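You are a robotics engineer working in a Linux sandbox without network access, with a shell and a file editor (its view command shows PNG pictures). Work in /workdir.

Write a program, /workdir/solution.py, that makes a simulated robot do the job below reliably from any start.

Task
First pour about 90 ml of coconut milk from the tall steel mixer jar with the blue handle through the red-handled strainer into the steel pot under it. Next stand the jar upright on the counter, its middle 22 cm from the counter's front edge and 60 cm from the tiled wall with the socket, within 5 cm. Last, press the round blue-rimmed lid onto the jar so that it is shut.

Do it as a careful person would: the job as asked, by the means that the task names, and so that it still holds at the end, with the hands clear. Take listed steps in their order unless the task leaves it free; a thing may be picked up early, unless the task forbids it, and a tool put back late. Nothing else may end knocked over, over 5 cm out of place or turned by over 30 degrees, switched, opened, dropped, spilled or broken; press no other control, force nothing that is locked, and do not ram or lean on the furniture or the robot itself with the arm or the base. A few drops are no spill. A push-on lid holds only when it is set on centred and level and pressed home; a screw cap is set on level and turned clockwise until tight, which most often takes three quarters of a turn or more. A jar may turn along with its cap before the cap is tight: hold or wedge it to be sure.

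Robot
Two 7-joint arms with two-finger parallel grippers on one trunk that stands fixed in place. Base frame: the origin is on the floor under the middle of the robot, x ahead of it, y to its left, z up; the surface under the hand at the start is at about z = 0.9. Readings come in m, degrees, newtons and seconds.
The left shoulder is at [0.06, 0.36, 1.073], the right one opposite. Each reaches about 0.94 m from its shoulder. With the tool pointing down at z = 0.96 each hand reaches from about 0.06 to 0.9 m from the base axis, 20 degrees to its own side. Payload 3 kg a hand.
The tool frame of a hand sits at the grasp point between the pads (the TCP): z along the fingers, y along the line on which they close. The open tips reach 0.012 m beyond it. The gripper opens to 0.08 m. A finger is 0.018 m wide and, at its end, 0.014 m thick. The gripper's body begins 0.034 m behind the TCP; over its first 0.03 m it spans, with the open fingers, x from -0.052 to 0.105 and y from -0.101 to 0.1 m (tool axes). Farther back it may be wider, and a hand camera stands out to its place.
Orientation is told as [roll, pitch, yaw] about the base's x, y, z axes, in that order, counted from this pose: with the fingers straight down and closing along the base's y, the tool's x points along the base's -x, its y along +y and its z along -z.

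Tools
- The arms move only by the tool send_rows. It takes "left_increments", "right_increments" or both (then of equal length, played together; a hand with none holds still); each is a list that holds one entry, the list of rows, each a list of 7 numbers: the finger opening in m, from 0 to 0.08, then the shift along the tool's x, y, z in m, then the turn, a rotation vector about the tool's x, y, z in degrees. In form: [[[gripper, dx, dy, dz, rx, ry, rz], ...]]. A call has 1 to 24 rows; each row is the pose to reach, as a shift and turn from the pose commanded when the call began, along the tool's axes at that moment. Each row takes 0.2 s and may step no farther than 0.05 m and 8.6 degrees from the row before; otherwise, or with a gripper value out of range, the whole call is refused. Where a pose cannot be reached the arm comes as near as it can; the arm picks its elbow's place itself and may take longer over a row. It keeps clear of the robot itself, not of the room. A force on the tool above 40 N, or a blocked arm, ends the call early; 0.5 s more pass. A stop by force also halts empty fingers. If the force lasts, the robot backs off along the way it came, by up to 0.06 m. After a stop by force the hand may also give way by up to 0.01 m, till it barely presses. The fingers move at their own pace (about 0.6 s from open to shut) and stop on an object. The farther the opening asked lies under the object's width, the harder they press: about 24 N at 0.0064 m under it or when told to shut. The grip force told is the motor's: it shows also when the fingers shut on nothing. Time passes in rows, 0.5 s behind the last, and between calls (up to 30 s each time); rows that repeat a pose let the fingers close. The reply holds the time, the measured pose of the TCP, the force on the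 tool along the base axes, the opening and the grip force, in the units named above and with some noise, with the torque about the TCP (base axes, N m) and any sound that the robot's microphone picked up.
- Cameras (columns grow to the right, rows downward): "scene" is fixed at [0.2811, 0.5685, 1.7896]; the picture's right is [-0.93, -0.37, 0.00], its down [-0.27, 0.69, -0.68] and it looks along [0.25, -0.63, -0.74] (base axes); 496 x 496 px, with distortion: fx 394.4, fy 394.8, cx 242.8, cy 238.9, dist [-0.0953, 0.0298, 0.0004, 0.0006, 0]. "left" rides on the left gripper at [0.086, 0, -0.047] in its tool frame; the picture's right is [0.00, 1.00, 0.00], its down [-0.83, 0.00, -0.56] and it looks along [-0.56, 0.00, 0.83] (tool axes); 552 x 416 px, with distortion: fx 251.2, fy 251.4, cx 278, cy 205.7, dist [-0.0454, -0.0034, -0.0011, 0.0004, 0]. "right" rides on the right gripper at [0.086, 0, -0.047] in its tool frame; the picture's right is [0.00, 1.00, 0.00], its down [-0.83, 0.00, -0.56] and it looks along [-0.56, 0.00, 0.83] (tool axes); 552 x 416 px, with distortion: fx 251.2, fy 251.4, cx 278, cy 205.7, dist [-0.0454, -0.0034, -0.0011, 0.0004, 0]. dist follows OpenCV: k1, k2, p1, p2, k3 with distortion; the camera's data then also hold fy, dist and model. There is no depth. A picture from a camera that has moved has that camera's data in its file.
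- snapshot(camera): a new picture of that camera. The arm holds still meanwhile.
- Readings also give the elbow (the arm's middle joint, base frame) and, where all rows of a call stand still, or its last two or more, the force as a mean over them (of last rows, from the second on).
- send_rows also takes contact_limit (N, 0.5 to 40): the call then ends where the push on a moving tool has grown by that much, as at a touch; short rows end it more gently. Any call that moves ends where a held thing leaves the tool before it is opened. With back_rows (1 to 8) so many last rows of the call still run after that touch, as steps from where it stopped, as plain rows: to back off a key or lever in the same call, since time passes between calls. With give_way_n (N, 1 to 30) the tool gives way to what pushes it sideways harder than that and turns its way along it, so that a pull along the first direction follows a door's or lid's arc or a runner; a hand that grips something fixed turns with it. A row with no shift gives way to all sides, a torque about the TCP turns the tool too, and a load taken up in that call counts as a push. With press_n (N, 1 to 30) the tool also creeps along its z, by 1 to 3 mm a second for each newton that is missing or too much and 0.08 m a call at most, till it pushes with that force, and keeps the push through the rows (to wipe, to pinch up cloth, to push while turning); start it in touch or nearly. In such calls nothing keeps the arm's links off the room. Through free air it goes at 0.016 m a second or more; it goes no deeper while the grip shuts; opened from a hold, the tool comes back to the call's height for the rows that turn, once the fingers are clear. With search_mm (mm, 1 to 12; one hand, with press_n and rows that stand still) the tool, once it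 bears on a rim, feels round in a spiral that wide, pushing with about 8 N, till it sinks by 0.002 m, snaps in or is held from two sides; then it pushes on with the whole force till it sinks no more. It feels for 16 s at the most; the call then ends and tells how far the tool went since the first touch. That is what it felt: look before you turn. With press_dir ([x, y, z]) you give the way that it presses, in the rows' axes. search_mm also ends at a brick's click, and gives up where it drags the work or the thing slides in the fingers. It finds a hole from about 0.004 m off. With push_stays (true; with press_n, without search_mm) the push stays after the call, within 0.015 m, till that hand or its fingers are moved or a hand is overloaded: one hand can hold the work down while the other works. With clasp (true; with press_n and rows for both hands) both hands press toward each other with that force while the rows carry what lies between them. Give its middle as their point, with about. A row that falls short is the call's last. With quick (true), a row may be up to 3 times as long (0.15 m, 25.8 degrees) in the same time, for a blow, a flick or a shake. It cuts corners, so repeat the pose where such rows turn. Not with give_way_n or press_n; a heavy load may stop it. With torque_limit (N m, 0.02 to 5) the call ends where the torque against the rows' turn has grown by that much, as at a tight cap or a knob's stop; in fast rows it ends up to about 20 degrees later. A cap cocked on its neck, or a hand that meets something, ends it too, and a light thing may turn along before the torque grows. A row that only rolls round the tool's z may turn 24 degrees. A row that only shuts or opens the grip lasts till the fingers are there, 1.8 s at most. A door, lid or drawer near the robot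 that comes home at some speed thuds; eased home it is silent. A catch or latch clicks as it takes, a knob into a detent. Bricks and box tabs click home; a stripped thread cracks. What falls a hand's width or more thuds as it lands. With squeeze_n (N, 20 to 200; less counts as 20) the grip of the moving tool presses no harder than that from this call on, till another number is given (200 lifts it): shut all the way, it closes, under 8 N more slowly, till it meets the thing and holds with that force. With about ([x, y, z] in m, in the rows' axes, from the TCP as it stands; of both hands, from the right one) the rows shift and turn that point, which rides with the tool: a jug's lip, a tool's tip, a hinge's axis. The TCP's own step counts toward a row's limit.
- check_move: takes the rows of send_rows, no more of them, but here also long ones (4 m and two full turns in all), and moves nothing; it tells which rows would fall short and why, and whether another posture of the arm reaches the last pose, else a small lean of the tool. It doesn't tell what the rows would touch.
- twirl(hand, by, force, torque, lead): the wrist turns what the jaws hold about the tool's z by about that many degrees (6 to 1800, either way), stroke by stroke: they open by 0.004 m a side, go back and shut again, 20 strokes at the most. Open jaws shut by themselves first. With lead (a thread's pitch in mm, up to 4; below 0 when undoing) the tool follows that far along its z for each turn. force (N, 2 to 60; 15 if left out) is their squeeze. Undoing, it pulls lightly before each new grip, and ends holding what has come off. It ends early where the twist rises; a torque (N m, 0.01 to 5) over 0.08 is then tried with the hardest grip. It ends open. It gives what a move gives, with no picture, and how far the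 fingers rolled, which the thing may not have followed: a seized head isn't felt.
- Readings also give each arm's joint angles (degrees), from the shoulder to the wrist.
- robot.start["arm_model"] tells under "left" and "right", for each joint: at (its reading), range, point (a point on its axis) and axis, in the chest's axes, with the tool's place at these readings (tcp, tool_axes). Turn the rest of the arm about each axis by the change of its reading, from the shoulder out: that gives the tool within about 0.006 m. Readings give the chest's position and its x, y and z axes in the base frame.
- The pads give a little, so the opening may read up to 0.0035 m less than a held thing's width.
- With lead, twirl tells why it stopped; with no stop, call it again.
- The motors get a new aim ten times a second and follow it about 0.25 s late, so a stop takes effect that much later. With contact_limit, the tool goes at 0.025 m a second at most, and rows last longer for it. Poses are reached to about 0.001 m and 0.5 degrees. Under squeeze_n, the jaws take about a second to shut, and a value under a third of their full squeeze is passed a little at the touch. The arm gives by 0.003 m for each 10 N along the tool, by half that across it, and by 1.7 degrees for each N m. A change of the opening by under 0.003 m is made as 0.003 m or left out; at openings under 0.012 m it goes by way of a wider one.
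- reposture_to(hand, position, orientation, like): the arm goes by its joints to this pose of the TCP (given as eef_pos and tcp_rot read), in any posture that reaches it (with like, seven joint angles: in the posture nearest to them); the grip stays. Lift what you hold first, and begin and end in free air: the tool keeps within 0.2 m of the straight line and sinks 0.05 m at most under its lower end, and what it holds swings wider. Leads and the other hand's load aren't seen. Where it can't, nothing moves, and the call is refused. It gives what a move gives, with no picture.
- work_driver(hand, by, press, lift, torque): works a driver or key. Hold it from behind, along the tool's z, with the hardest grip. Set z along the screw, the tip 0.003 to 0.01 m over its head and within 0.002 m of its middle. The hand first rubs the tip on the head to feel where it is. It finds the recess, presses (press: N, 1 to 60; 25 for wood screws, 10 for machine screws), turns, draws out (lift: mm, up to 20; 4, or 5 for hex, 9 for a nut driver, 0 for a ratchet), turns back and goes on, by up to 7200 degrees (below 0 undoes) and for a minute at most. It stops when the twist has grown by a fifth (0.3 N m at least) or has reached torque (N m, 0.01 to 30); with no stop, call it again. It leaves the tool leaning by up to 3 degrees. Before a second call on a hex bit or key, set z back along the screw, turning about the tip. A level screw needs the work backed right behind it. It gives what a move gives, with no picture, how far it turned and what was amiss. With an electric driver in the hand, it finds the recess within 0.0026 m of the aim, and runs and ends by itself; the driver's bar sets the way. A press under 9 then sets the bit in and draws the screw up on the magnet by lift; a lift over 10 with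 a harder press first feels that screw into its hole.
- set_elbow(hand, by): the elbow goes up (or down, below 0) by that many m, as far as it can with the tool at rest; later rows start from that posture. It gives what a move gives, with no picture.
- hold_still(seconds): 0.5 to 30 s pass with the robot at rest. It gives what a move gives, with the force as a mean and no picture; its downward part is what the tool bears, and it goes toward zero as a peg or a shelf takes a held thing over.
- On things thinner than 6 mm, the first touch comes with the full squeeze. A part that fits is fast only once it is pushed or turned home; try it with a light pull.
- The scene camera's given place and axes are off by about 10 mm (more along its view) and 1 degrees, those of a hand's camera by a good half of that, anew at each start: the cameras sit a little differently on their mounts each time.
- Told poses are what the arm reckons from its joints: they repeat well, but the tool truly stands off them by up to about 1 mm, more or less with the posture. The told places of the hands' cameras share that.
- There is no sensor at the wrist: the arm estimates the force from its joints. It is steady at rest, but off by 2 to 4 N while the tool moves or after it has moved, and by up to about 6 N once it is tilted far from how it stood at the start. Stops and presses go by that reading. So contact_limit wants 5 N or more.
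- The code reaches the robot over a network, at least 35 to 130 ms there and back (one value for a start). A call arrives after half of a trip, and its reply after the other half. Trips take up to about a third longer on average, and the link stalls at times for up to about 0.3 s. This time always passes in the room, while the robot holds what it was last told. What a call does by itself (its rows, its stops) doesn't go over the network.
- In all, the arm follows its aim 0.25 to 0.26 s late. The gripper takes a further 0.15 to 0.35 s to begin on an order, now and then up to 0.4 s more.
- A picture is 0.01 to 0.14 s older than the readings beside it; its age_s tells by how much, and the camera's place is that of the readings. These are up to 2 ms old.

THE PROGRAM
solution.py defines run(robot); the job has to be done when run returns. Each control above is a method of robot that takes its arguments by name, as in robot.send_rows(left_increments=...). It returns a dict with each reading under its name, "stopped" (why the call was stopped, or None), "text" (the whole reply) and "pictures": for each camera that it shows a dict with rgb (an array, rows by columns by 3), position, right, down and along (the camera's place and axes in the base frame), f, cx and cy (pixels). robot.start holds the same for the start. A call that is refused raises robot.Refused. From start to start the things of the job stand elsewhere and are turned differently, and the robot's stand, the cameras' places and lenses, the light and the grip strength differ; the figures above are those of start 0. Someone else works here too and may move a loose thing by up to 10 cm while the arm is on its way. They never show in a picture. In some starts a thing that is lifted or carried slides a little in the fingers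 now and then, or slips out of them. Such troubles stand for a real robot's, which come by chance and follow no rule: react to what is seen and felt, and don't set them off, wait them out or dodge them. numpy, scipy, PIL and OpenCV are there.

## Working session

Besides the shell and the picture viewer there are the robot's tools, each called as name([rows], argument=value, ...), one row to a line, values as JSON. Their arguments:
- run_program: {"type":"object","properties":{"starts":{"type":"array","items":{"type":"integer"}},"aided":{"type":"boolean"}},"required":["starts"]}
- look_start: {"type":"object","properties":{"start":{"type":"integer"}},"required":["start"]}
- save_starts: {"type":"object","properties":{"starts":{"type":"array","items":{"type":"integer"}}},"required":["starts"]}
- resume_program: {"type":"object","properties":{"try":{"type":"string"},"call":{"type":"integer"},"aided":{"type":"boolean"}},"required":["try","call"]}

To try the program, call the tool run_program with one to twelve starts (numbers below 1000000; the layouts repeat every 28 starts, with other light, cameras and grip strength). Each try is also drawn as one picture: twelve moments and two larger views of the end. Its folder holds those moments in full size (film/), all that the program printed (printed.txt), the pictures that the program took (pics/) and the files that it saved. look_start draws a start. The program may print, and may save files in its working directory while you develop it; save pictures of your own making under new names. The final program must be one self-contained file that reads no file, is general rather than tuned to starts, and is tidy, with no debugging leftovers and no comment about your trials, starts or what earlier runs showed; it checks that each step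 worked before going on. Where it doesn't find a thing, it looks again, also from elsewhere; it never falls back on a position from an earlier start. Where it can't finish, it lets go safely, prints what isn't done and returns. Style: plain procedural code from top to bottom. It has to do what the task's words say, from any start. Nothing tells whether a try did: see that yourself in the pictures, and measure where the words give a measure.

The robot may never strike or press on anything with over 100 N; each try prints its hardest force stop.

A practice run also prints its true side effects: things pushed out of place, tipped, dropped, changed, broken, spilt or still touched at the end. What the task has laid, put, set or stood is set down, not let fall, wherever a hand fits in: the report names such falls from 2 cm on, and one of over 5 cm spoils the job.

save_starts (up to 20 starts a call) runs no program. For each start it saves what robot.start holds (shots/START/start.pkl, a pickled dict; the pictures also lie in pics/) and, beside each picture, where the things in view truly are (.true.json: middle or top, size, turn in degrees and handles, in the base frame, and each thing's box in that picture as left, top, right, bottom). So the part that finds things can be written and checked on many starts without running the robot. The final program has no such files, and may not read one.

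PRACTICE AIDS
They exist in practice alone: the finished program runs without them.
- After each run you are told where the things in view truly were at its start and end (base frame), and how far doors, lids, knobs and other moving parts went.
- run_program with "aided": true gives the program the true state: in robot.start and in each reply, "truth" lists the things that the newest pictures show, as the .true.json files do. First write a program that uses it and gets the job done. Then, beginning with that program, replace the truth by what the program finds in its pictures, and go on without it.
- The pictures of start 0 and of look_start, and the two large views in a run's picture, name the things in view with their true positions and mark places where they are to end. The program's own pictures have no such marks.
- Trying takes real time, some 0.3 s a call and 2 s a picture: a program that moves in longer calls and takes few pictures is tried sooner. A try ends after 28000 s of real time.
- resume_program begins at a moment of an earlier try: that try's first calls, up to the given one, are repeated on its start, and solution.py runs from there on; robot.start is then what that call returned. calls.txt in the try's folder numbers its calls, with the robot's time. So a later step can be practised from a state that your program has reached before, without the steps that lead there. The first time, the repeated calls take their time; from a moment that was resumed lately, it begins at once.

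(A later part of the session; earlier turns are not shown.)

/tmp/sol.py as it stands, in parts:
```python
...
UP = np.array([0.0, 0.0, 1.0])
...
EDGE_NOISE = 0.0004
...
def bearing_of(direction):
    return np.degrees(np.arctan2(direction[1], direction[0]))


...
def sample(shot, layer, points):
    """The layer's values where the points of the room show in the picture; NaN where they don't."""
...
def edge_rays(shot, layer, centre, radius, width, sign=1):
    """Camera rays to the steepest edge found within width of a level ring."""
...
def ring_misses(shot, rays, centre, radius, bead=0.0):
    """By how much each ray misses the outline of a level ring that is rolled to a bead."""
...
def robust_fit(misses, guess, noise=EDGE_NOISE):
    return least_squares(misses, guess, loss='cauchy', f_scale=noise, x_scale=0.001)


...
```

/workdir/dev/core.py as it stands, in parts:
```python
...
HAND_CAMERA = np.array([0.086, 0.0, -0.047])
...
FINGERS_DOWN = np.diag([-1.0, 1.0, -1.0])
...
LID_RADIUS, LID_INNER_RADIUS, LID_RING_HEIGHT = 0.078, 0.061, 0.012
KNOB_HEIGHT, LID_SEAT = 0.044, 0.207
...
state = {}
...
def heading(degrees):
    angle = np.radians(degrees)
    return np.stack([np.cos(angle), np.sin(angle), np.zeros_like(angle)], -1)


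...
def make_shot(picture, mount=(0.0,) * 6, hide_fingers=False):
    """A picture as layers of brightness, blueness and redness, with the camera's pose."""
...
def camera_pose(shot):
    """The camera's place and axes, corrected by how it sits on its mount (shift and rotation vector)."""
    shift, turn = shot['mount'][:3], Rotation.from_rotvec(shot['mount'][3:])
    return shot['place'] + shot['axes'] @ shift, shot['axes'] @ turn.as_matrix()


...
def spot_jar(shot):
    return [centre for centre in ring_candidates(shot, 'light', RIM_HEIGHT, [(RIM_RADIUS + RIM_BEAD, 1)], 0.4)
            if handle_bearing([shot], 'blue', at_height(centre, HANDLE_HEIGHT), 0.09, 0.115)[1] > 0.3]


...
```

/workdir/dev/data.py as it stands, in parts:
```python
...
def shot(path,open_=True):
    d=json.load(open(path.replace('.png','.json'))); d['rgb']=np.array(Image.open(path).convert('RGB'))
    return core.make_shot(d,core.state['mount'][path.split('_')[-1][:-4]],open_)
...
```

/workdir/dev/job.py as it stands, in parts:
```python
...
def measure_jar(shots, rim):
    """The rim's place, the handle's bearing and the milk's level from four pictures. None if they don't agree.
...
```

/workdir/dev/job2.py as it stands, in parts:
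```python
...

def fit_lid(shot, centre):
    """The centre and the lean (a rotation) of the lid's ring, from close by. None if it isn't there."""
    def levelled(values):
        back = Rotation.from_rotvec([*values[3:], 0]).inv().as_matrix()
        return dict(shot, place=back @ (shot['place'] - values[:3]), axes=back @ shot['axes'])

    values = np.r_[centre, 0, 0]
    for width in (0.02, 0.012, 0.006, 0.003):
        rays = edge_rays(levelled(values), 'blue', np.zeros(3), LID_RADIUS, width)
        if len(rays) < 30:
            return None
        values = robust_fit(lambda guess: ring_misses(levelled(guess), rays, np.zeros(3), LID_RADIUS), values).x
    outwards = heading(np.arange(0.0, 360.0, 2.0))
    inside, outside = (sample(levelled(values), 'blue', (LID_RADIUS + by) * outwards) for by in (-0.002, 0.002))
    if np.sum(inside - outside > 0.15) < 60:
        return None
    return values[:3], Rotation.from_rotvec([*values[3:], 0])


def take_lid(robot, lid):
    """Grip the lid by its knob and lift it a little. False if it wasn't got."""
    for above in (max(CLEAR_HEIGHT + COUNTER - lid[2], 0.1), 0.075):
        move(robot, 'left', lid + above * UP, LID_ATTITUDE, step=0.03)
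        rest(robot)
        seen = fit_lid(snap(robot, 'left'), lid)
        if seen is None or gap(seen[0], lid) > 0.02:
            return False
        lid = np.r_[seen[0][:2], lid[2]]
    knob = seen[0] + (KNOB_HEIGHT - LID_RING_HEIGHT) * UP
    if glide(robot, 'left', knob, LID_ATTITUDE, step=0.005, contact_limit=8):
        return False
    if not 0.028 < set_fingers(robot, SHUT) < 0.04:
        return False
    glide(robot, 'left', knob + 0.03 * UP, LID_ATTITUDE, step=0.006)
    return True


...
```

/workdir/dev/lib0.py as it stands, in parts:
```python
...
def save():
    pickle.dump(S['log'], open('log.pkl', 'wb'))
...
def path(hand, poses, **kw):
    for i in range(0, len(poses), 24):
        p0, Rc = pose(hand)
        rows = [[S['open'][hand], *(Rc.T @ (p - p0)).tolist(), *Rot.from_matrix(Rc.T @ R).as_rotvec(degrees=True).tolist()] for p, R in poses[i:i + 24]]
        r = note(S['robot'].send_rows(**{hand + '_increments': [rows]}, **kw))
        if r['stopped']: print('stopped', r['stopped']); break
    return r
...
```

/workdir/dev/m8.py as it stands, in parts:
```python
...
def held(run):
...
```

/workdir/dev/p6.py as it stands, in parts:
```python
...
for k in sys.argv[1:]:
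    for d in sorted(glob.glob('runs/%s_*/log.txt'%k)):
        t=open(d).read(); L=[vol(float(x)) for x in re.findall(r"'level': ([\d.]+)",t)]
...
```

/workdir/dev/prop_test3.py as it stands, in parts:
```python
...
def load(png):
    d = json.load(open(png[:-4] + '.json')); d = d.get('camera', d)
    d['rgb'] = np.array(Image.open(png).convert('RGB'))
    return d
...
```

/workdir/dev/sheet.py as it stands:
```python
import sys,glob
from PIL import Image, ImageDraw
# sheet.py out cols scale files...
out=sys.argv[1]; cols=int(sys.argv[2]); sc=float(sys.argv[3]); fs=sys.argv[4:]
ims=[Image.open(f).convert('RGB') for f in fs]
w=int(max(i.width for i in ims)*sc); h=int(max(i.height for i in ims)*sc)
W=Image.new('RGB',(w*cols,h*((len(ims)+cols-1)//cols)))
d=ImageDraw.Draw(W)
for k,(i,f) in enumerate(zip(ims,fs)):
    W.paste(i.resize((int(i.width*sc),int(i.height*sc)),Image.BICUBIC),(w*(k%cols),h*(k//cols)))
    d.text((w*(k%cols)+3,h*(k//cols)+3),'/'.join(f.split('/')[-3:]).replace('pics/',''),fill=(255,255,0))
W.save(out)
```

View /workdir/pics/s.png

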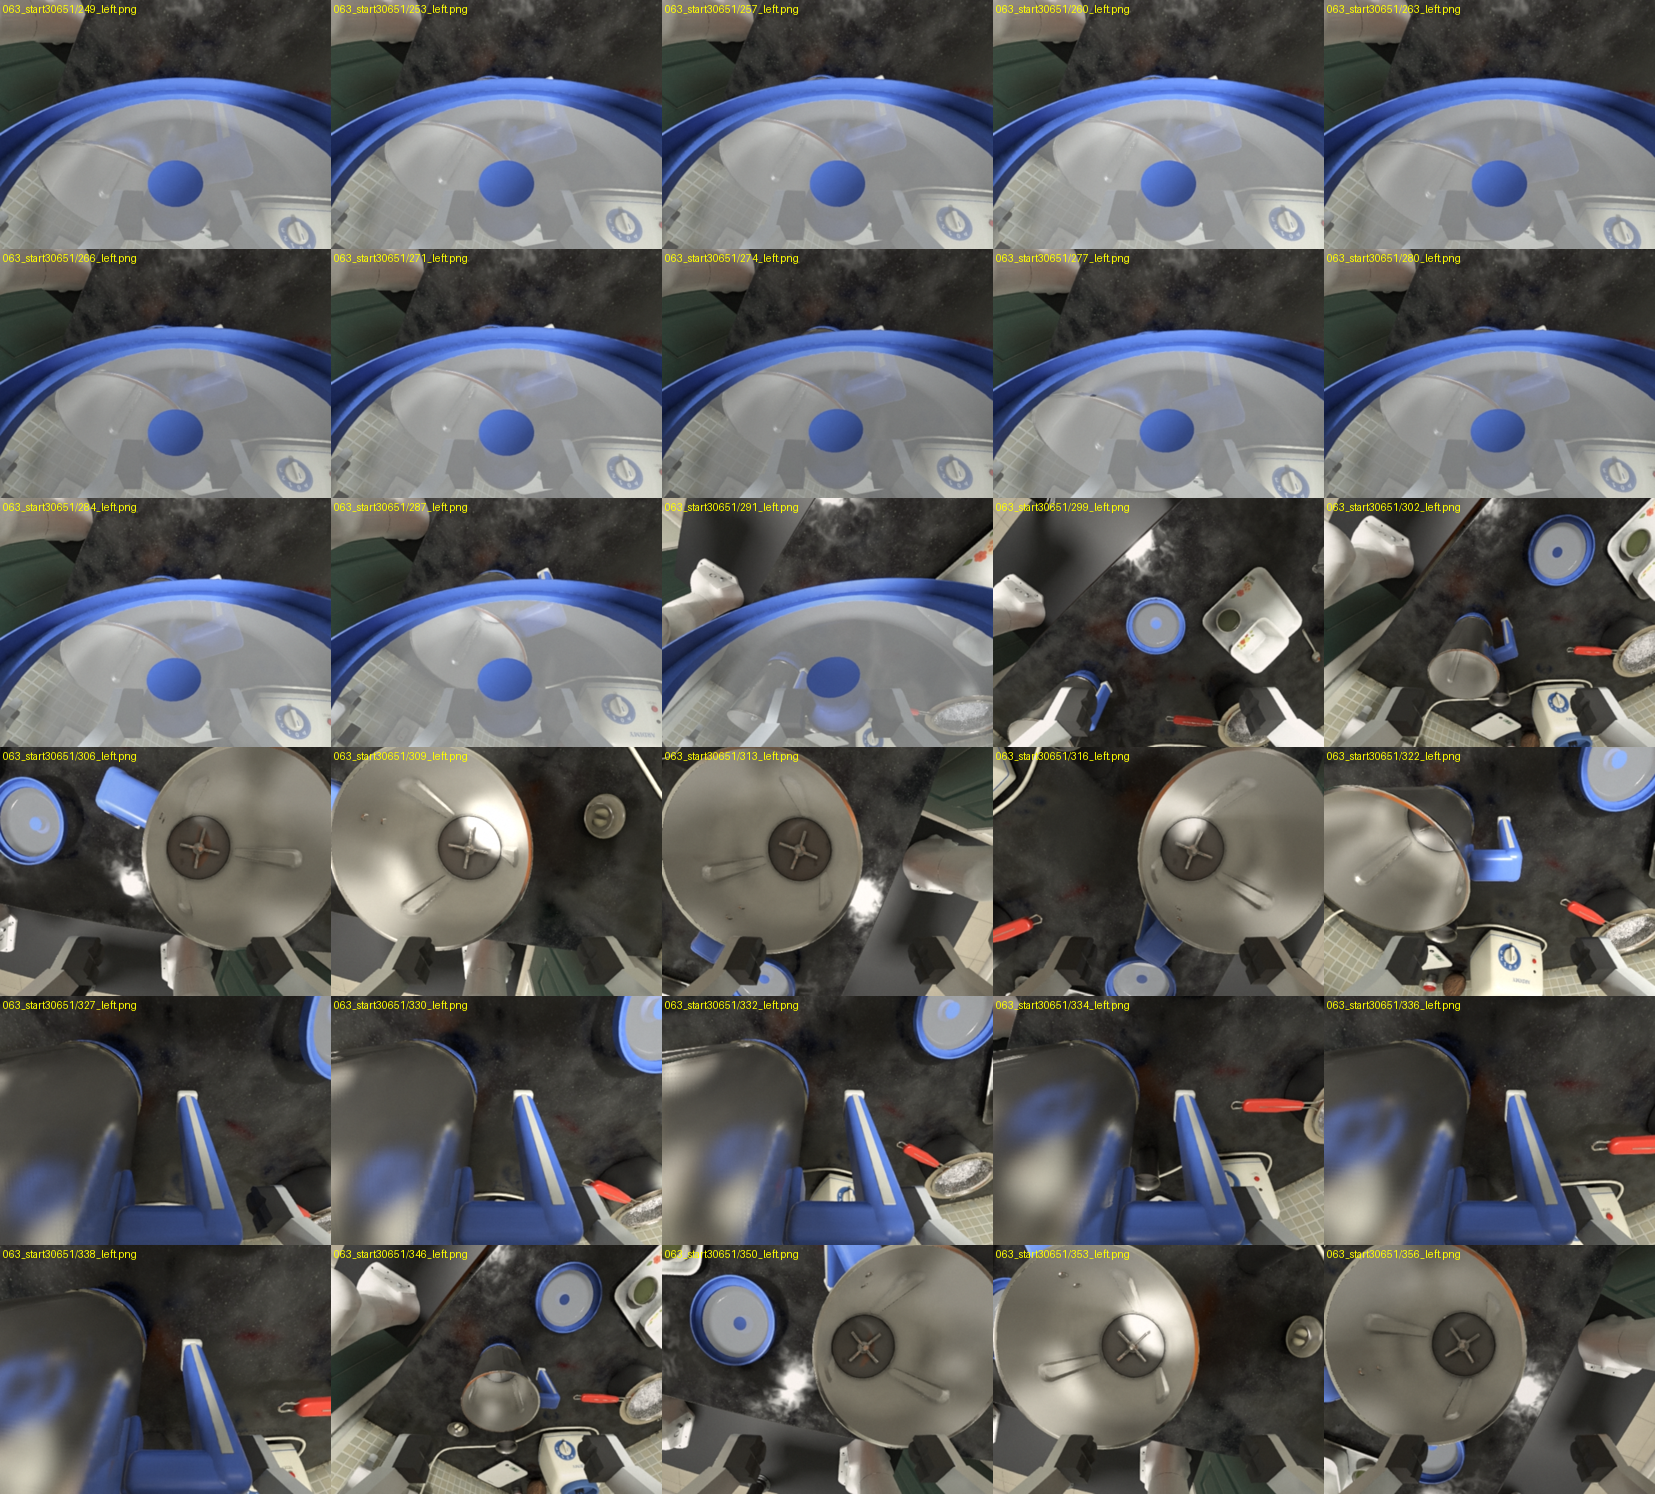

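```bash
cd /workdir; sed -n 165,224p runs/063_start30651/calls.txt | tr '\n' ';'; python dev/sheet.py pics/s.png 5 0.6 $(ls runs/063_start30651/pics/*_left.png | tail -67 | head -15); python - <<'EOF'
import json,glob,numpy as np
for f in sorted(glob.glob('/workdir/runs/063_start30651/pics/*_left.json'))[-67:-38]:
    d=json.load(open(f)); d=d.get('camera',d)
    A=np.array([d['right'],d['down'],d['along']]).T
    z=A@[0,-0.5601,0.8284]; x=A@[0,-0.8284,-0.5601]
    print(f[-13:-10], np.round(np.array(d['position'])-0.086*x+0.047*z,4), np.round(z,3))
EOF
```

```text
165 228.8 s snapshot;166 230.9 s send_rows;167 232.0 s hold_still;168 232.0 s snapshot;169 234.4 s send_rows;170 236.8 s send_rows;171 238.6 s send_rows;172 239.6 s hold_still;173 239.8 s snapshot;174 242.0 s send_rows;175 243.0 s hold_still;176 243.1 s snapshot;177 245.8 s send_rows;178 246.9 s hold_still;179 246.9 s snapshot;180 252.4 s send_rows;181 253.7 s send_rows;182 254.8 s hold_still;183 254.8 s snapshot;184 255.9 s send_rows;185 256.9 s hold_still;186 257.9 s hold_still;187 258.0 s snapshot;188 258.8 s send_rows;189 259.8 s hold_still;190 259.9 s snapshot;191 263.1 s send_rows;192 264.1 s hold_still;193 264.1 s snapshot;194 265.5 s send_rows;195 266.6 s hold_still;196 266.6 s snapshot;197 267.6 s send_rows;198 268.6 s hold_still;199 269.7 s hold_still;200 269.7 s snapshot;201 270.5 s send_rows;202 271.6 s hold_still;203 271.6 s snapshot;204 274.8 s send_rows;205 275.8 s hold_still;206 275.9 s snapshot;207 277.5 s send_rows;208 278.5 s hold_still;209 278.6 s snapshot;210 279.6 s send_rows;211 280.6 s hold_still;212 281.6 s hold_still;213 281.7 s snapshot;214 282.5 s send_rows;215 283.5 s hold_still;216 283.6 s snapshot;217 287.0 s send_rows;218 288.0 s hold_still;219 288.0 s snapshot;220 289.6 s send_rows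;221 290.7 s hold_still;222 290.7 s snapshot;223 291.5 s send_rows;224 292.6 s hold_still;195 [0.3576 0.1033 0.9867] [-0.  0. -1.]
200 [0.3595 0.1015 0.9729] [-0.001  0.001 -1.   ]
203 [0.3577 0.1027 1.2005] [ 0.004 -0.003 -1.   ]
207 [ 0.4357 -0.0997  1.1851] [-0.432  0.369 -0.823]
211 [ 0.4277 -0.1957  1.1584] [-0.174 -0.113 -0.978]
215 [ 0.4281 -0.1991  1.1673] [-0.172 -0.117 -0.978]
219 [ 0.427  -0.1992  1.167 ] [-0.171 -0.117 -0.978]
222 [ 0.4274 -0.1976  1.1426] [-0.17  -0.111 -0.979]
225 [ 0.4275 -0.1988  1.1621] [-0.168 -0.114 -0.979]
229 [ 0.4275 -0.1989  1.1677] [-0.168 -0.114 -0.979]
232 [ 0.4277 -0.1967  1.1676] [-0.168 -0.113 -0.979]
236 [ 0.4277 -0.1961  1.1419] [-0.169 -0.112 -0.979]
239 [ 0.4271 -0.1971  1.1624] [-0.168 -0.114 -0.979]
243 [ 0.4273 -0.1971  1.1679] [-0.168 -0.114 -0.979]
246 [ 0.4292 -0.1985  1.1677] [-0.168 -0.114 -0.979]
249 [ 0.4298 -0.1988  1.1415] [-0.169 -0.112 -0.979]
253 [ 0.4296 -0.1984  1.1627] [-0.168 -0.113 -0.979]
257 [ 0.4296 -0.1987  1.1677] [-0.168 -0.114 -0.979]
260 [ 0.4268 -0.2007  1.1672] [-0.168 -0.113 -0.979]
263 [ 0.4273 -0.2003  1.1427] [-0.169 -0.112 -0.979]
266 [ 0.4276 -0.201   1.1625] [-0.168 -0.114 -0.979]
271 [ 0.4266 -0.2009  1.1678] [-0.168 -0.113 -0.979]
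274 [ 0.4259 -0.1984  1.1682] [-0.168 -0.113 -0.979]
277 [ 0.4246 -0.1982  1.1414] [-0.168 -0.112 -0.979]
280 [ 0.426  -0.1994  1.1627] [-0.168 -0.114 -0.979]
284 [ 0.4251 -0.198   1.1677] [-0.167 -0.113 -0.979]
287 [ 0.4276 -0.1983  1.2   ] [-0.168 -0.114 -0.979]
291 [0.3633 0.1057 1.1995] [-0.168 -0.114 -0.979]
299 [0.3855 0.0787 1.2762] [-0.257  0.225 -0.94 ]
```

View /workdir/pics/s.png

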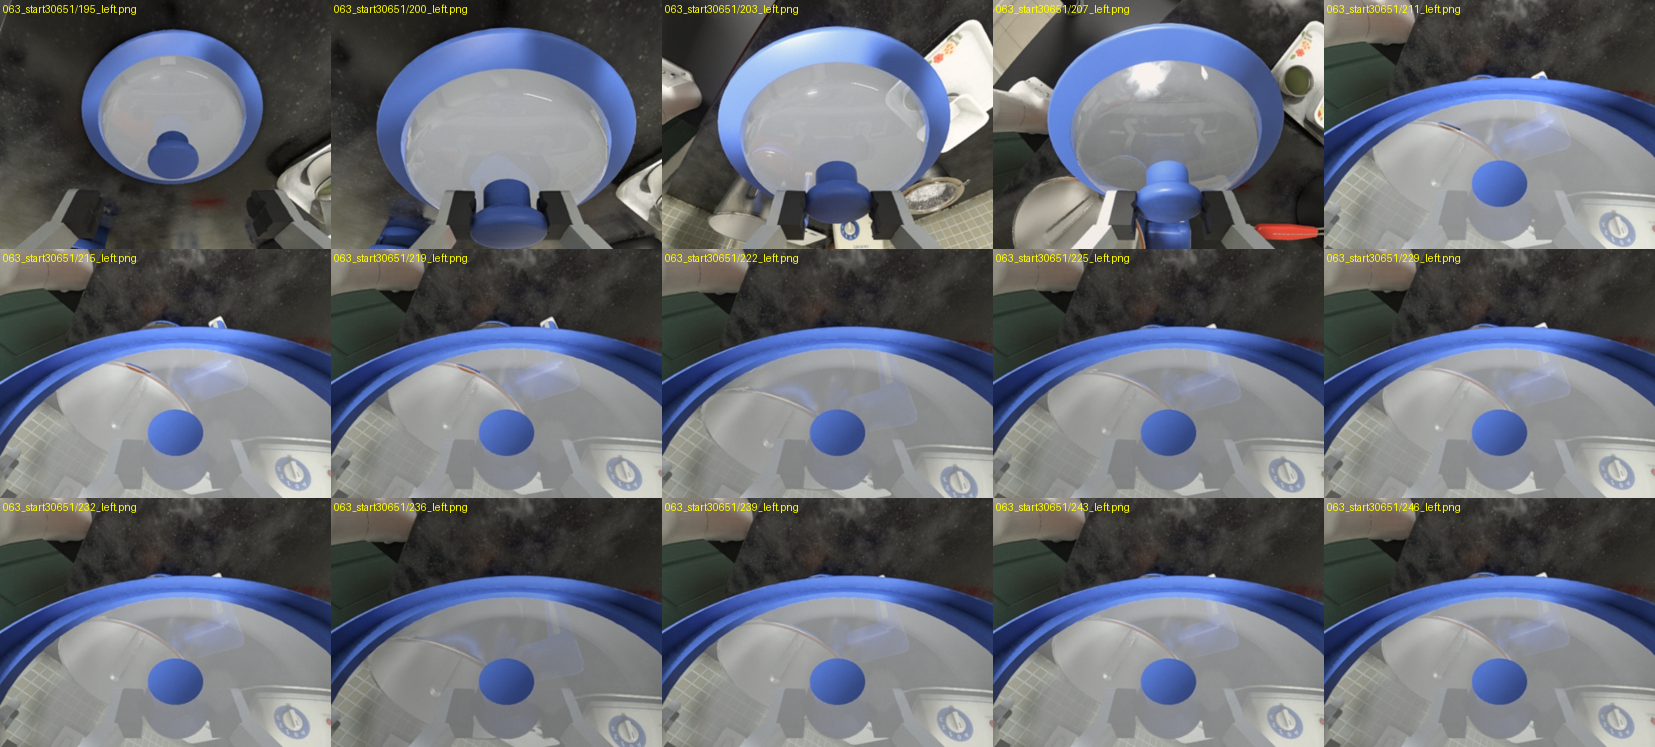

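```bash
cd /workdir; cat dev/m18.py; cat > dev/lid_replay.py <<'EOF'
import sys, json, glob
import numpy as np, cv2
from PIL import Image
exec(open('/workdir/dev/core.py').read() + open('/workdir/dev/job.py').read() + open('/workdir/dev/job2.py').read())
def load(png):
    d = json.load(open(png[:-4] + '.json')); d = d.get('camera', d)
    d['rgb'] = np.array(Image.open(png).convert('RGB'))
    return d
def proj(shot, pts):
    place, axes = camera_pose(shot); lens = shot['lens']
    K = np.array([[lens['f'], 0, lens['cx']], [0, lens['fy'], lens['cy']], [0, 0, 1]])
    return cv2.projectPoints(((pts - place) @ axes).reshape(-1, 1, 3), np.zeros(3), np.zeros(3), K, np.array(lens['dist'], float))[0][:, 0]
def tool_of(run, pic):
    first = load(f'{run}/pics/000_left.png')
    A0 = np.array([first['right'], first['down'], first['along']]).T
    C = FINGERS_DOWN.T @ A0
    A = np.array([pic['right'], pic['down'], pic['along']]).T
    axes = A @ C.T
    return np.array(pic['position']) - axes @ HAND_CAMERA, axes
def mount_of(run):
    files = sorted(glob.glob(run + '/pics/*_left.png')); state['mount'] = {'left': np.zeros(6)}
    z = [load(f)['position'][2] for f in files]
    idx = [i for i in range(len(files) - 3) if all(abs(z[i + k] - 1.235) < 0.004 for k in range(4))]
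    for i in idx[:1] + idx[-1:]:
        shots = [make_shot(load(f), state['mount']['left'], True) for f in files[i:i + 4]]
        measure_jar(shots, spot_jar(make_shot(load(files[i - 1]), state['mount']['left'], True))[0])
    return state['mount']['left']
if __name__ == '__main__':
    run = '/workdir/runs/063_start30651'; mount = mount_of(run); print(np.round(1000 * mount, 1))
    tiles = []
    for n in (200, 203, 207, 211):
        pic = load(f'{run}/pics/{n}_left.png'); shot = make_shot(pic, mount); pos, axes = tool_of(run, pic)
        expected = pos + axes @ (0, 0, KNOB_HEIGHT - LID_RING_HEIGHT)
        fit = fit_lid(shot, expected)
        print(n, fit and (np.round(1000 * axes.T @ (fit[0] - pos), 1), np.round(fit[1].as_rotvec(degrees=True), 1)))
        im = cv2.resize(pic['rgb'], None, fx=1.4, fy=1.4, interpolation=cv2.INTER_CUBIC); ring = LID_RADIUS * heading(np.arange(0, 360, 5.0))
        for pts, col in ((expected + ring, (255, 255, 0)),) + (((fit[0] + fit[1].apply(ring), (255, 0, 0)),) if fit else ()):
            for u in proj(shot, pts): cv2.circle(im, tuple(int(q) for q in np.clip(1.4 * u, -999, 9999)), 2, col, -1)
        tiles.append(im)
    Image.fromarray(np.vstack([np.hstack(tiles[:2]), np.hstack(tiles[2:])])).save('/workdir/pics/s.png')
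EOF
python dev/lid_replay.py
```

```text
import sys; sys.path.insert(0,'/workdir/dev')
from m1 import *
from multiprocessing import Pool
def one(run):
    state['mount']={'left':np.zeros(6)}; row=[]
    for s in sets(run):
        pics=[load(f) for f in s]
        g=guess(pics)+0.01*heading(bearing_of(LEFT_SHOULDER-guess(pics))+30)
        j=measure_jar([make_shot(p,state['mount']['left'],True) for p in pics],g)
        row.append(j['level'] if j else np.nan)
    # steepest tilt, from the hand camera's poses
    tilts=[np.degrees(np.arccos(-(np.array([d['right'],d['down'],d['along']]).T@[0,-0.5601,0.8284])[2])) for d in (json.load(open(f)) for f in glob.glob(run+'/pics/*_left.json'))]
    return run[5:],np.round(np.array(row)*1000,1).tolist(),'before %.0f after %.0f gone %.0f'%(volume_at_level(row[0]),volume_at_level(row[-1]),volume_at_level(row[0])-volume_at_level(row[-1])),'tool tilt %.1f'%max(tilts)
if __name__=='__main__':
    with Pool(2) as P:
        for r in P.map(one,sorted(glob.glob('runs/%s_*'%sys.argv[1]))): print(*r)
[-5.1 -1.4 17.4  6.7  1.6 -3.1]
200 (array([-1.6,  0. , 31.7]), array([-0.1, -0.4,  0. ]))
203 (array([42.2, -4.4, 71.6]), array([-42.7, -47.8,   0. ]))
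207 None
211 None
```

View /workdir/pics/s.png

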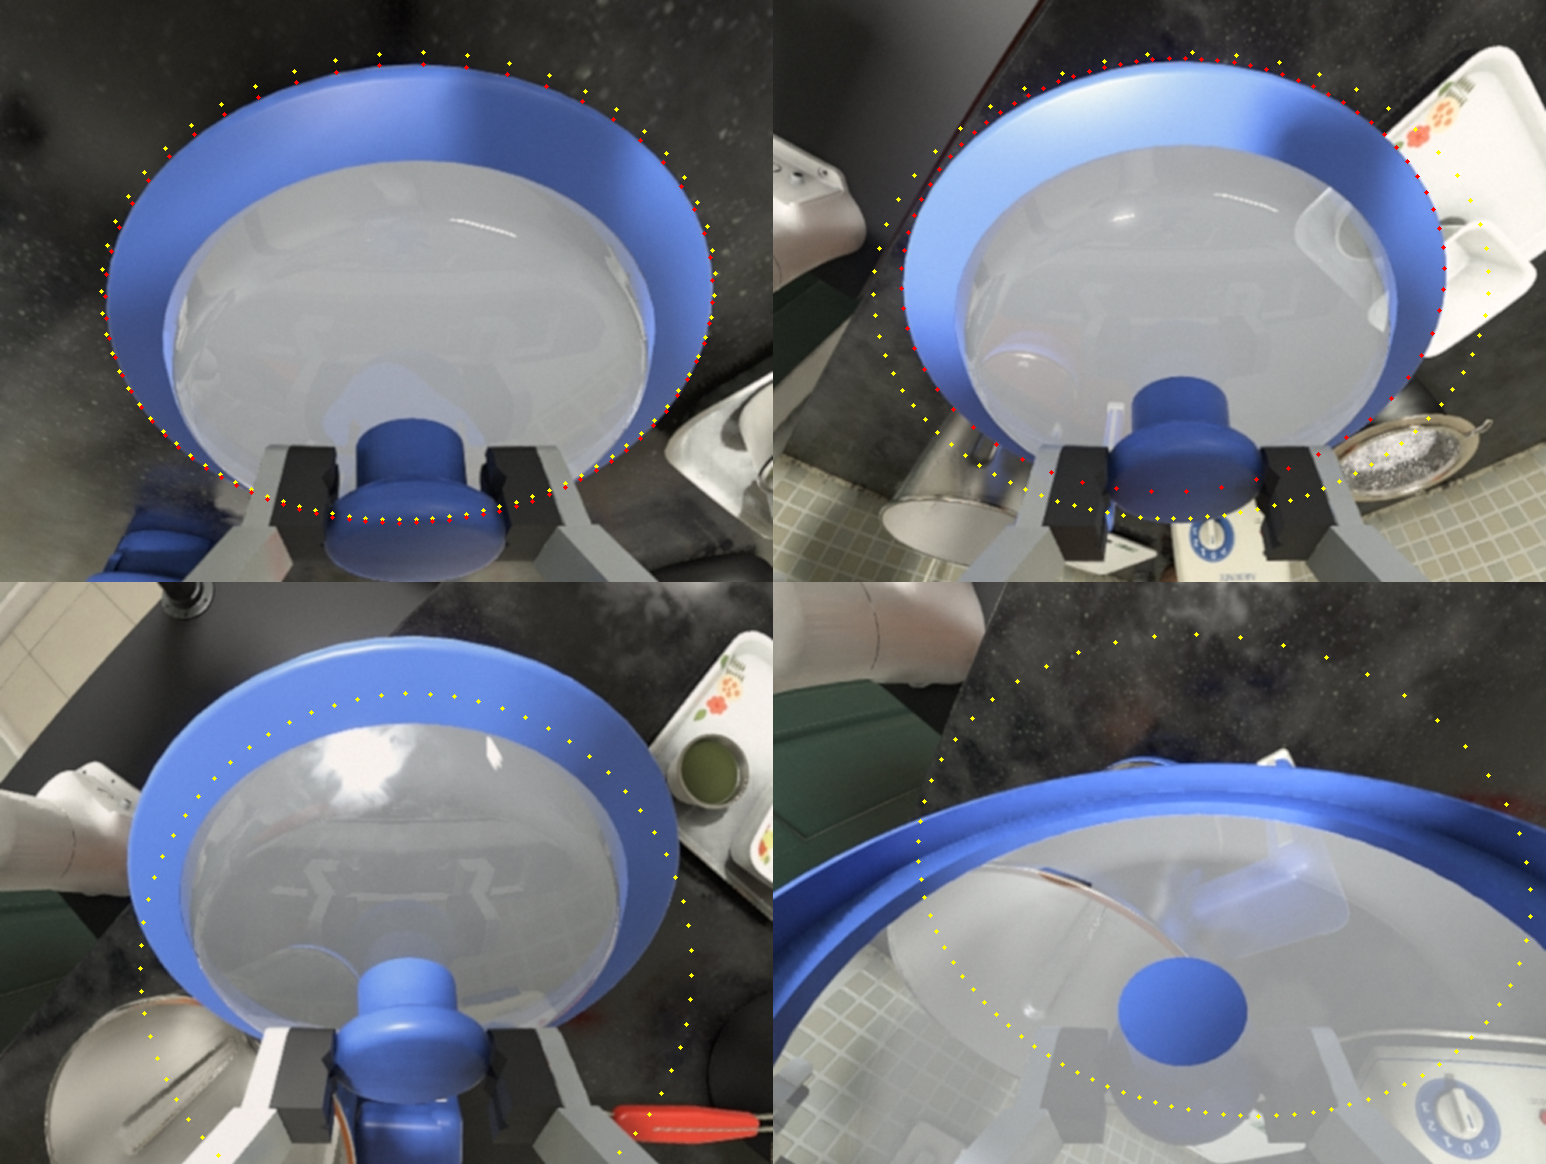

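```bash
cd /workdir; grep -h "held_lid" runs/0[2-6]*/log.txt | awk -F'[][,]' '{z=$5+0; if (z>0.0365) c[int(z*1000)]++} END{for(k in c) print k, c[k]}' | sort -n | tr '\n' ';'; echo
for f in runs/0[2-6]*/log.txt; do m=$(grep "held_lid" $f | awk -F'[][,]' '{z=$5+0; if (z>m) m=z} END{print m}'); if [ -n "$m" ] && awk "BEGIN{exit !($m>0.0365)}"; then echo $f $m $(grep -c "seat_lid True" $f) $(grep -c "seat_lid False" $f) $(grep -c "RAISED" $f); fi; done
cat > dev/lid_collect.py <<'EOF'
exec(open('/workdir/dev/lid_replay.py').read().split("if __name__")[0])
import pickle, re, ast, os
from multiprocessing import Pool
def one(run):
    out = []
    try:
        log = open(run + '/log.txt').read() if os.path.exists(run + '/log.txt') else ''
        m = re.findall(r"measure_jar \(\{.*\}, (\[.*\])\)", log)
        mount = np.array(ast.literal_eval(m[-1])) / 1000 if m else mount_of(run)
        for f in sorted(glob.glob(run + '/pics/*_left.png'))[20:]:
            d = json.load(open(f[:-4] + '.json')); d = d.get('camera', d)
            A = np.array([d['right'], d['down'], d['along']]).T
            if (A @ [0, -0.5601, 0.8284])[2] > -0.95 or abs(bearing_of(A[:, 0]) - 45) > 5: continue
            pic = load(f); pos, axes = tool_of(run, pic); shot = make_shot(pic, mount)
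            if np.nanmean(shot['blue'] > 0.2) < 0.1: continue
            if sample(shot, 'blue', np.array([pos + axes @ (0.012, 0, 0.004)]))[0] > 0.3:
                out.append((f, mount, pos, axes))
    except Exception as e:
        print(run, repr(e))
    return out
if __name__ == '__main__':
    runs = [r for p in ('023', '024', '041', '043', '045', '058', '063') for r in sorted(glob.glob(f'/workdir/runs/{p}_*'))]
    with Pool(2) as P: res = sum(P.map(one, runs), [])
    pickle.dump(res, open('/workdir/dev/held.pkl', 'wb')); print(len(res), 'pictures')
EOF
time python dev/lid_collect.py
```

```text
37 2;38 6;
runs/041_start200/log.txt 0.0383 1 0 0
639 pictures
real	1m9.970s
user	1m49.475s
sys	0m3.300s
```

```bash
cd /workdir; python - <<'EOF'
p='/workdir/dev/job2.py'; s=open(p).read()
a=s.index("def fit_lid"); b=s.index("def take_lid")
s=s[:a]+'''def fit_lid(shot, centre):
    """The centre and the lean (a rotation) of the lid's ring, from close by. None if it isn't there.

    A steeply leaning ring can have the same outline, so the ring is first placed level and only then let lean."""
    def levelled(values):
        back = Rotation.from_rotvec(np.r_[values, 0, 0, 0][3:6]).inv().as_matrix()
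        return dict(shot, place=back @ (shot['place'] - values[:3]), axes=back @ shot['axes'])

    values = centre
    for width, unknowns in ((0.025, 3), (0.015, 3), (0.012, 5), (0.006, 5), (0.003, 5)):
        rays = edge_rays(levelled(values), 'blue', np.zeros(3), LID_RADIUS, width)
        if len(rays) < 30:
            return None
        values = robust_fit(lambda guess: ring_misses(levelled(guess), rays, np.zeros(3), LID_RADIUS),
                            np.r_[values, 0, 0][:unknowns], width / 6).x
    outwards = heading(np.arange(0.0, 360.0, 2.0))
    inside, outside = (sample(levelled(values), 'blue', (LID_RADIUS + by) * outwards) for by in (-0.002, 0.002))
    if np.sum(inside - outside > 0.15) < 60 or np.degrees(np.hypot(*values[3:])) > 25:
        return None
    return values[:3], Rotation.from_rotvec([*values[3:], 0])


'''+s[b:]
open(p,'w').write(s)
EOF
cat > dev/lid_cmp.py <<'EOF'
exec(open('/workdir/dev/lid_replay.py').read().split("if __name__")[0])
import pickle
from multiprocessing import Pool
new = fit_lid
s = open('/workdir/dev/old/job2_058.py').read(); exec(s[s.index('def fit_lid'):s.index('def take_lid')]); old = fit_lid
def vec(fit, pos, axes):
    return None if fit is None else np.r_[1000 * axes.T @ (fit[0] - pos), (axes.T @ fit[1].as_rotvec(degrees=True))[:2]]
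def one(item):
    f, mount, pos, axes = item
    rng = np.random.default_rng(abs(hash(f)) % 1000)
    shot = make_shot(load(f), mount); expected = pos + axes @ (0, 0, KNOB_HEIGHT - LID_RING_HEIGHT)
    off = expected + axes @ (rng.uniform(-0.005, 0.005), 0, -rng.uniform(0.006, 0.015))
    lean = Rotation.from_rotvec(axes[:, 1] * rng.uniform(-15, 15), degrees=True)
    turned = dict(shot, place=pos + lean.apply(shot['place'] - pos), axes=lean.as_matrix() @ shot['axes'])
    def back(fit):
        return fit and (pos + lean.inv().apply(fit[0] - pos), lean.inv() * fit[1])
    return f, [vec(fn(shot, c), pos, axes) for fn in (old, new) for c in (expected, off)] + [vec(back(fn(turned, off)), pos, axes) for fn in (old, new)]
if __name__ == '__main__':
    items = [i for i in pickle.load(open('/workdir/dev/held.pkl', 'rb')) if '30651' not in i[0] or int(i[0][-12:-9]) <= 203]
    with Pool(2) as P: res = P.map(one, items[::2] + [i for i in items if '30651' in i[0] or 'start200/' in i[0]])
    names = ['old', 'old off', 'new', 'new off', 'old off+lean', 'new off+lean']
    for k, name in enumerate(names):
        none = sum(r[k] is None for f, r in res)
        d = np.array([r[k] - r[2] for f, r in res if r[k] is not None and r[2] is not None])
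        print(name, 'n', len(res), 'None', none, 'differs from new >1mm/1.5deg:', np.sum((np.abs(d[:, :3]).max(1) > 1) | (np.abs(d[:, 3:]).max(1) > 1.5)), 'median', np.round(np.median(np.abs(d), 0), 2))
    for k in (0, 2):
        v = np.array([r[k] for f, r in res if r[k] is not None]); print(names[k], 'median', np.round(np.median(v, 0), 2), 'mad', np.round(1.48 * np.median(np.abs(v - np.median(v, 0)), 0), 2),
            'centred share', np.mean((np.hypot(*v[:, :2].T) < 3) & (np.hypot(*v[:, 3:].T) < 2.8)).round(3))
    for f, r in res:
        if '30651' in f or r[2] is None or r[0] is None or np.abs(r[0] - r[2]).max() > 1.5: print(f[14:], *[None if v is None else np.round(v, 1) for v in (r[0], r[2])])
EOF
time python dev/lid_cmp.py
```

```text
old n 326 None 47 differs from new >1mm/1.5deg: 3 median [0.02 0.02 0.03 0.02 0.04]
old off n 326 None 50 differs from new >1mm/1.5deg: 80 median [0.03 0.03 0.04 0.03 0.08]
new n 326 None 47 differs from new >1mm/1.5deg: 0 median [0. 0. 0. 0. 0.]
new off n 326 None 52 differs from new >1mm/1.5deg: 9 median [0. 0. 0. 0. 0.]
old off+lean n 326 None 58 differs from new >1mm/1.5deg: 79 median [0.04 0.03 0.05 0.04 0.09]
new off+lean n 326 None 49 differs from new >1mm/1.5deg: 53 median [0.   0.01 0.01 0.01 0.03]
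old median [-0.15  0.31 32.1   0.39 -0.42] mad [0.72 0.65 0.71 0.54 0.59] centred share 0.95
new median [-0.14  0.32 32.1   0.4  -0.38] mad [0.68 0.67 0.72 0.56 0.6 ] centred share 0.953
023_start102/pics/124_left.png None None
023_start11/pics/120_left.png None None
023_start112/pics/305_left.png None None
023_start112/pics/309_left.png None None
023_start113/pics/174_left.png None None
023_start115/pics/170_left.png None None
023_start118/pics/120_left.png None None
023_start118/pics/124_left.png None None
023_start120/pics/128_left.png None None
024_start10020/pics/122_left.png None None
024_start10020/pics/160_left.png None None
024_start12009/pics/129_left.png None None
024_start3024/pics/119_left.png None None
024_start6006/pics/114_left.png None None
041_start200/pics/118_left.png None None
041_start200/pics/122_left.png None None
041_start200/pics/220_left.png None None
041_start203/pics/172_left.png None None
043_start20102/pics/115_left.png None None
043_start20102/pics/119_left.png None None
043_start20304/pics/164_left.png None None
043_start20405/pics/120_left.png None None
043_start20708/pics/166_left.png [-0.3  0.7 32.5  0.  -1. ] [ 0.1  0.5 31.9 -0.4 -4. ]
045_start20607/pics/193_left.png None None
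058_start30100/pics/092_left.png None None
058_start30100/pics/197_left.png None None
058_start30100/pics/201_left.png None None
058_start30129/pics/173_left.png None None
058_start30245/pics/118_left.png None None
058_start30245/pics/270_left.png None None
058_start30245/pics/275_left.png None None
058_start30274/pics/183_left.png None None
058_start30361/pics/360_left.png None None
058_start30361/pics/365_left.png None None
058_start30419/pics/234_left.png [-1.3 -2.3 31.3  5.2 -1.2] [-0.1  0.5 21.7 -0.3 -0.1]
063_start30593/pics/221_left.png None None
063_start30622/pics/129_left.png None None
063_start30651/pics/158_left.png None None
063_start30651/pics/200_left.png [-1.6  0.  31.7 -0.2 -0.4] [-1.6  0.  31.7 -0.2 -0.3]
063_start30680/pics/131_left.png None None
063_start30709/pics/124_left.png None None
063_start30738/pics/122_left.png None None
041_start200/pics/118_left.png None None
041_start200/pics/120_left.png None None
041_start200/pics/122_left.png None None
041_start200/pics/218_left.png None None
041_start200/pics/220_left.png None None
041_start200/pics/222_left.png None None
063_start30651/pics/158_left.png None None
063_start30651/pics/160_left.png None None
063_start30651/pics/200_left.png [-1.6  0.  31.7 -0.2 -0.4] [-1.6  0.  31.7 -0.2 -0.3]
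063_start30651/pics/203_left.png [ 42.2  -4.4  71.6  -4.  -63.9] [-0.8 -1.4 44.3  0.5 -0.5]
real	1m3.491s
user	2m1.643s
sys	0m2.003s
```

```bash
cd /workdir; cat > dev/lid_cmp2.py <<'EOF'
exec(open('/workdir/dev/lid_replay.py').read().split("if __name__")[0])
import pickle, zlib
from multiprocessing import Pool
def variant(stages, seeds, soft):
    def fit(shot, centre):
        def levelled(values):
            back = Rotation.from_rotvec(np.r_[values, 0, 0, 0][3:6]).inv().as_matrix()
            return dict(shot, place=back @ (shot['place'] - values[:3]), axes=back @ shot['axes'])
        best, found = 40, None
        for sunk in seeds:
            values = centre - sunk * UP
            for width, unknowns in stages:
                rays = edge_rays(levelled(values), 'blue', np.zeros(3), LID_RADIUS, width)
                if len(rays) < 30: break
                r = robust_fit(lambda g: ring_misses(levelled(g), rays, np.zeros(3), LID_RADIUS), np.r_[values, 0, 0][:unknowns], width / 6 if soft else EDGE_NOISE)
                values = r.x
            else:
                outwards = heading(np.arange(0.0, 360.0, 2.0))
                inside, outside = (sample(levelled(values), 'blue', (LID_RADIUS + by) * outwards) for by in (-0.002, 0.002))
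                support = np.sum(np.abs(r.fun) < EDGE_NOISE)
                if support > best and np.sum(inside - outside > 0.15) >= 60 and np.degrees(np.hypot(*values[3:])) < 25:
                    best, found = support, (values[:3], Rotation.from_rotvec([*values[3:], 0]))
        return found
    return fit
OLD = [(w, 5) for w in (0.02, 0.012, 0.006, 0.003)]; ST = ((0.025, 3), (0.015, 3), (0.012, 5), (0.006, 5), (0.003, 5))
V = {'old1': variant(OLD, (0,), False), 'old3': variant(OLD, (0, 0.007, 0.014), False), 'soft3': variant(OLD, (0, 0.007, 0.014), True),
     'old5': variant(OLD, (0, 0.004, 0.008, 0.012, 0.016), False), 'staged3': variant(ST, (0, 0.007, 0.014), True)}
def vec(fit, pos, axes):
    return np.full(5, np.nan) if fit is None else np.r_[1000 * axes.T @ (fit[0] - pos), (axes.T @ fit[1].as_rotvec(degrees=True))[:2]]
def one(item):
    f, mount, pos, axes = item
    rng = np.random.default_rng(zlib.crc32(f.encode()))
    shot = make_shot(load(f), mount); expected = pos + axes @ (0, 0, KNOB_HEIGHT - LID_RING_HEIGHT)
    if V['old3'](shot, expected) is None: return None
    off = expected + axes @ (rng.uniform(-0.005, 0.005), 0, -rng.uniform(0.004, 0.014) * ('30651' not in f))
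    lean = Rotation.from_rotvec(axes[:, 1] * rng.uniform(-15, 15), degrees=True)
    turned = dict(shot, place=pos + lean.apply(shot['place'] - pos), axes=lean.as_matrix() @ shot['axes'])
    back = lambda fit: fit and (pos + lean.inv().apply(fit[0] - pos), lean.inv() * fit[1])
    return f, {k: np.array([vec(fn(shot, expected), pos, axes), vec(fn(shot, off), pos, axes), vec(back(fn(turned, off)), pos, axes)]) for k, fn in V.items()}
if __name__ == '__main__':
    items = [i for i in pickle.load(open('/workdir/dev/held.pkl', 'rb')) if '30651' not in i[0] or int(i[0][-12:-9]) <= 203]
    with Pool(2) as P: res = [r for r in P.map(one, items[::4] + [i for i in items if any(k in i[0] for k in ('30651', '20708/pics/166', '30419/pics/234'))]) if r]
    for k in V:
        d = np.array([r[k] - r['old5'][0] for f, r in res])
        print(k, len(res), 'None', np.isnan(d[..., 0]).sum(0), 'astray', ((np.abs(d[..., :3]).max(2) > 1) | (np.abs(d[..., 3:]).max(2) > 1.5)).sum(0))
    for f, r in res[-4:]:
        print(f[14:], {k: np.round(v[0], 1).tolist() for k, v in r.items()})
EOF
time python dev/lid_cmp2.py; python dev/sheet.py pics/s.png 2 1.2 runs/043_start20708/pics/166_left.png runs/058_start30419/pics/234_left.png
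```

```text
old1 137 None [2 4 8] astray [ 1 32 27]
old3 137 None [0 1 2] astray [ 1  1 11]
soft3 137 None [1 1 3] astray [ 1  9 23]
old5 137 None [0 1 0] astray [0 1 5]
staged3 137 None [0 1 2] astray [ 3  3 23]
043_start20708/pics/166_left.png {'old1': [-0.3, 0.7, 32.5, 0.0, -1.0], 'old3': [-0.3, 0.7, 32.4, 0.0, -1.1], 'soft3': [-0.3, 0.7, 32.5, 0.1, -0.9], 'old5': [-0.3, 0.7, 32.5, 0.0, -1.0], 'staged3': [-0.3, 0.7, 32.5, 0.0, -0.9]}
058_start30419/pics/234_left.png {'old1': [-1.3, -2.3, 31.3, 5.2, -1.2], 'old3': [-1.3, -2.3, 31.3, 5.2, -1.2], 'soft3': [-1.3, -2.1, 31.6, 5.6, -0.7], 'old5': [-1.2, -1.7, 31.3, 5.7, -0.2], 'staged3': [-1.1, -2.0, 30.6, 6.1, -6.4]}
063_start30651/pics/200_left.png {'old1': [-1.6, 0.0, 31.7, -0.2, -0.4], 'old3': [-1.6, 0.0, 31.7, -0.2, -0.4], 'soft3': [-1.6, 0.0, 31.7, -0.2, -0.3], 'old5': [-1.6, 0.0, 31.7, -0.2, -0.4], 'staged3': [-1.6, 0.0, 31.7, -0.2, -0.3]}
063_start30651/pics/203_left.png {'old1': [nan, nan, nan, nan, nan], 'old3': [-0.8, -1.5, 44.3, 0.5, -0.5], 'soft3': [-0.8, -1.5, 44.3, 0.5, -0.5], 'old5': [-0.8, -1.5, 44.3, 0.5, -0.5], 'staged3': [-0.8, -1.4, 44.3, 0.5, -0.5]}
real	2m37.729s
user	5m6.908s
sys	0m1.031s
```

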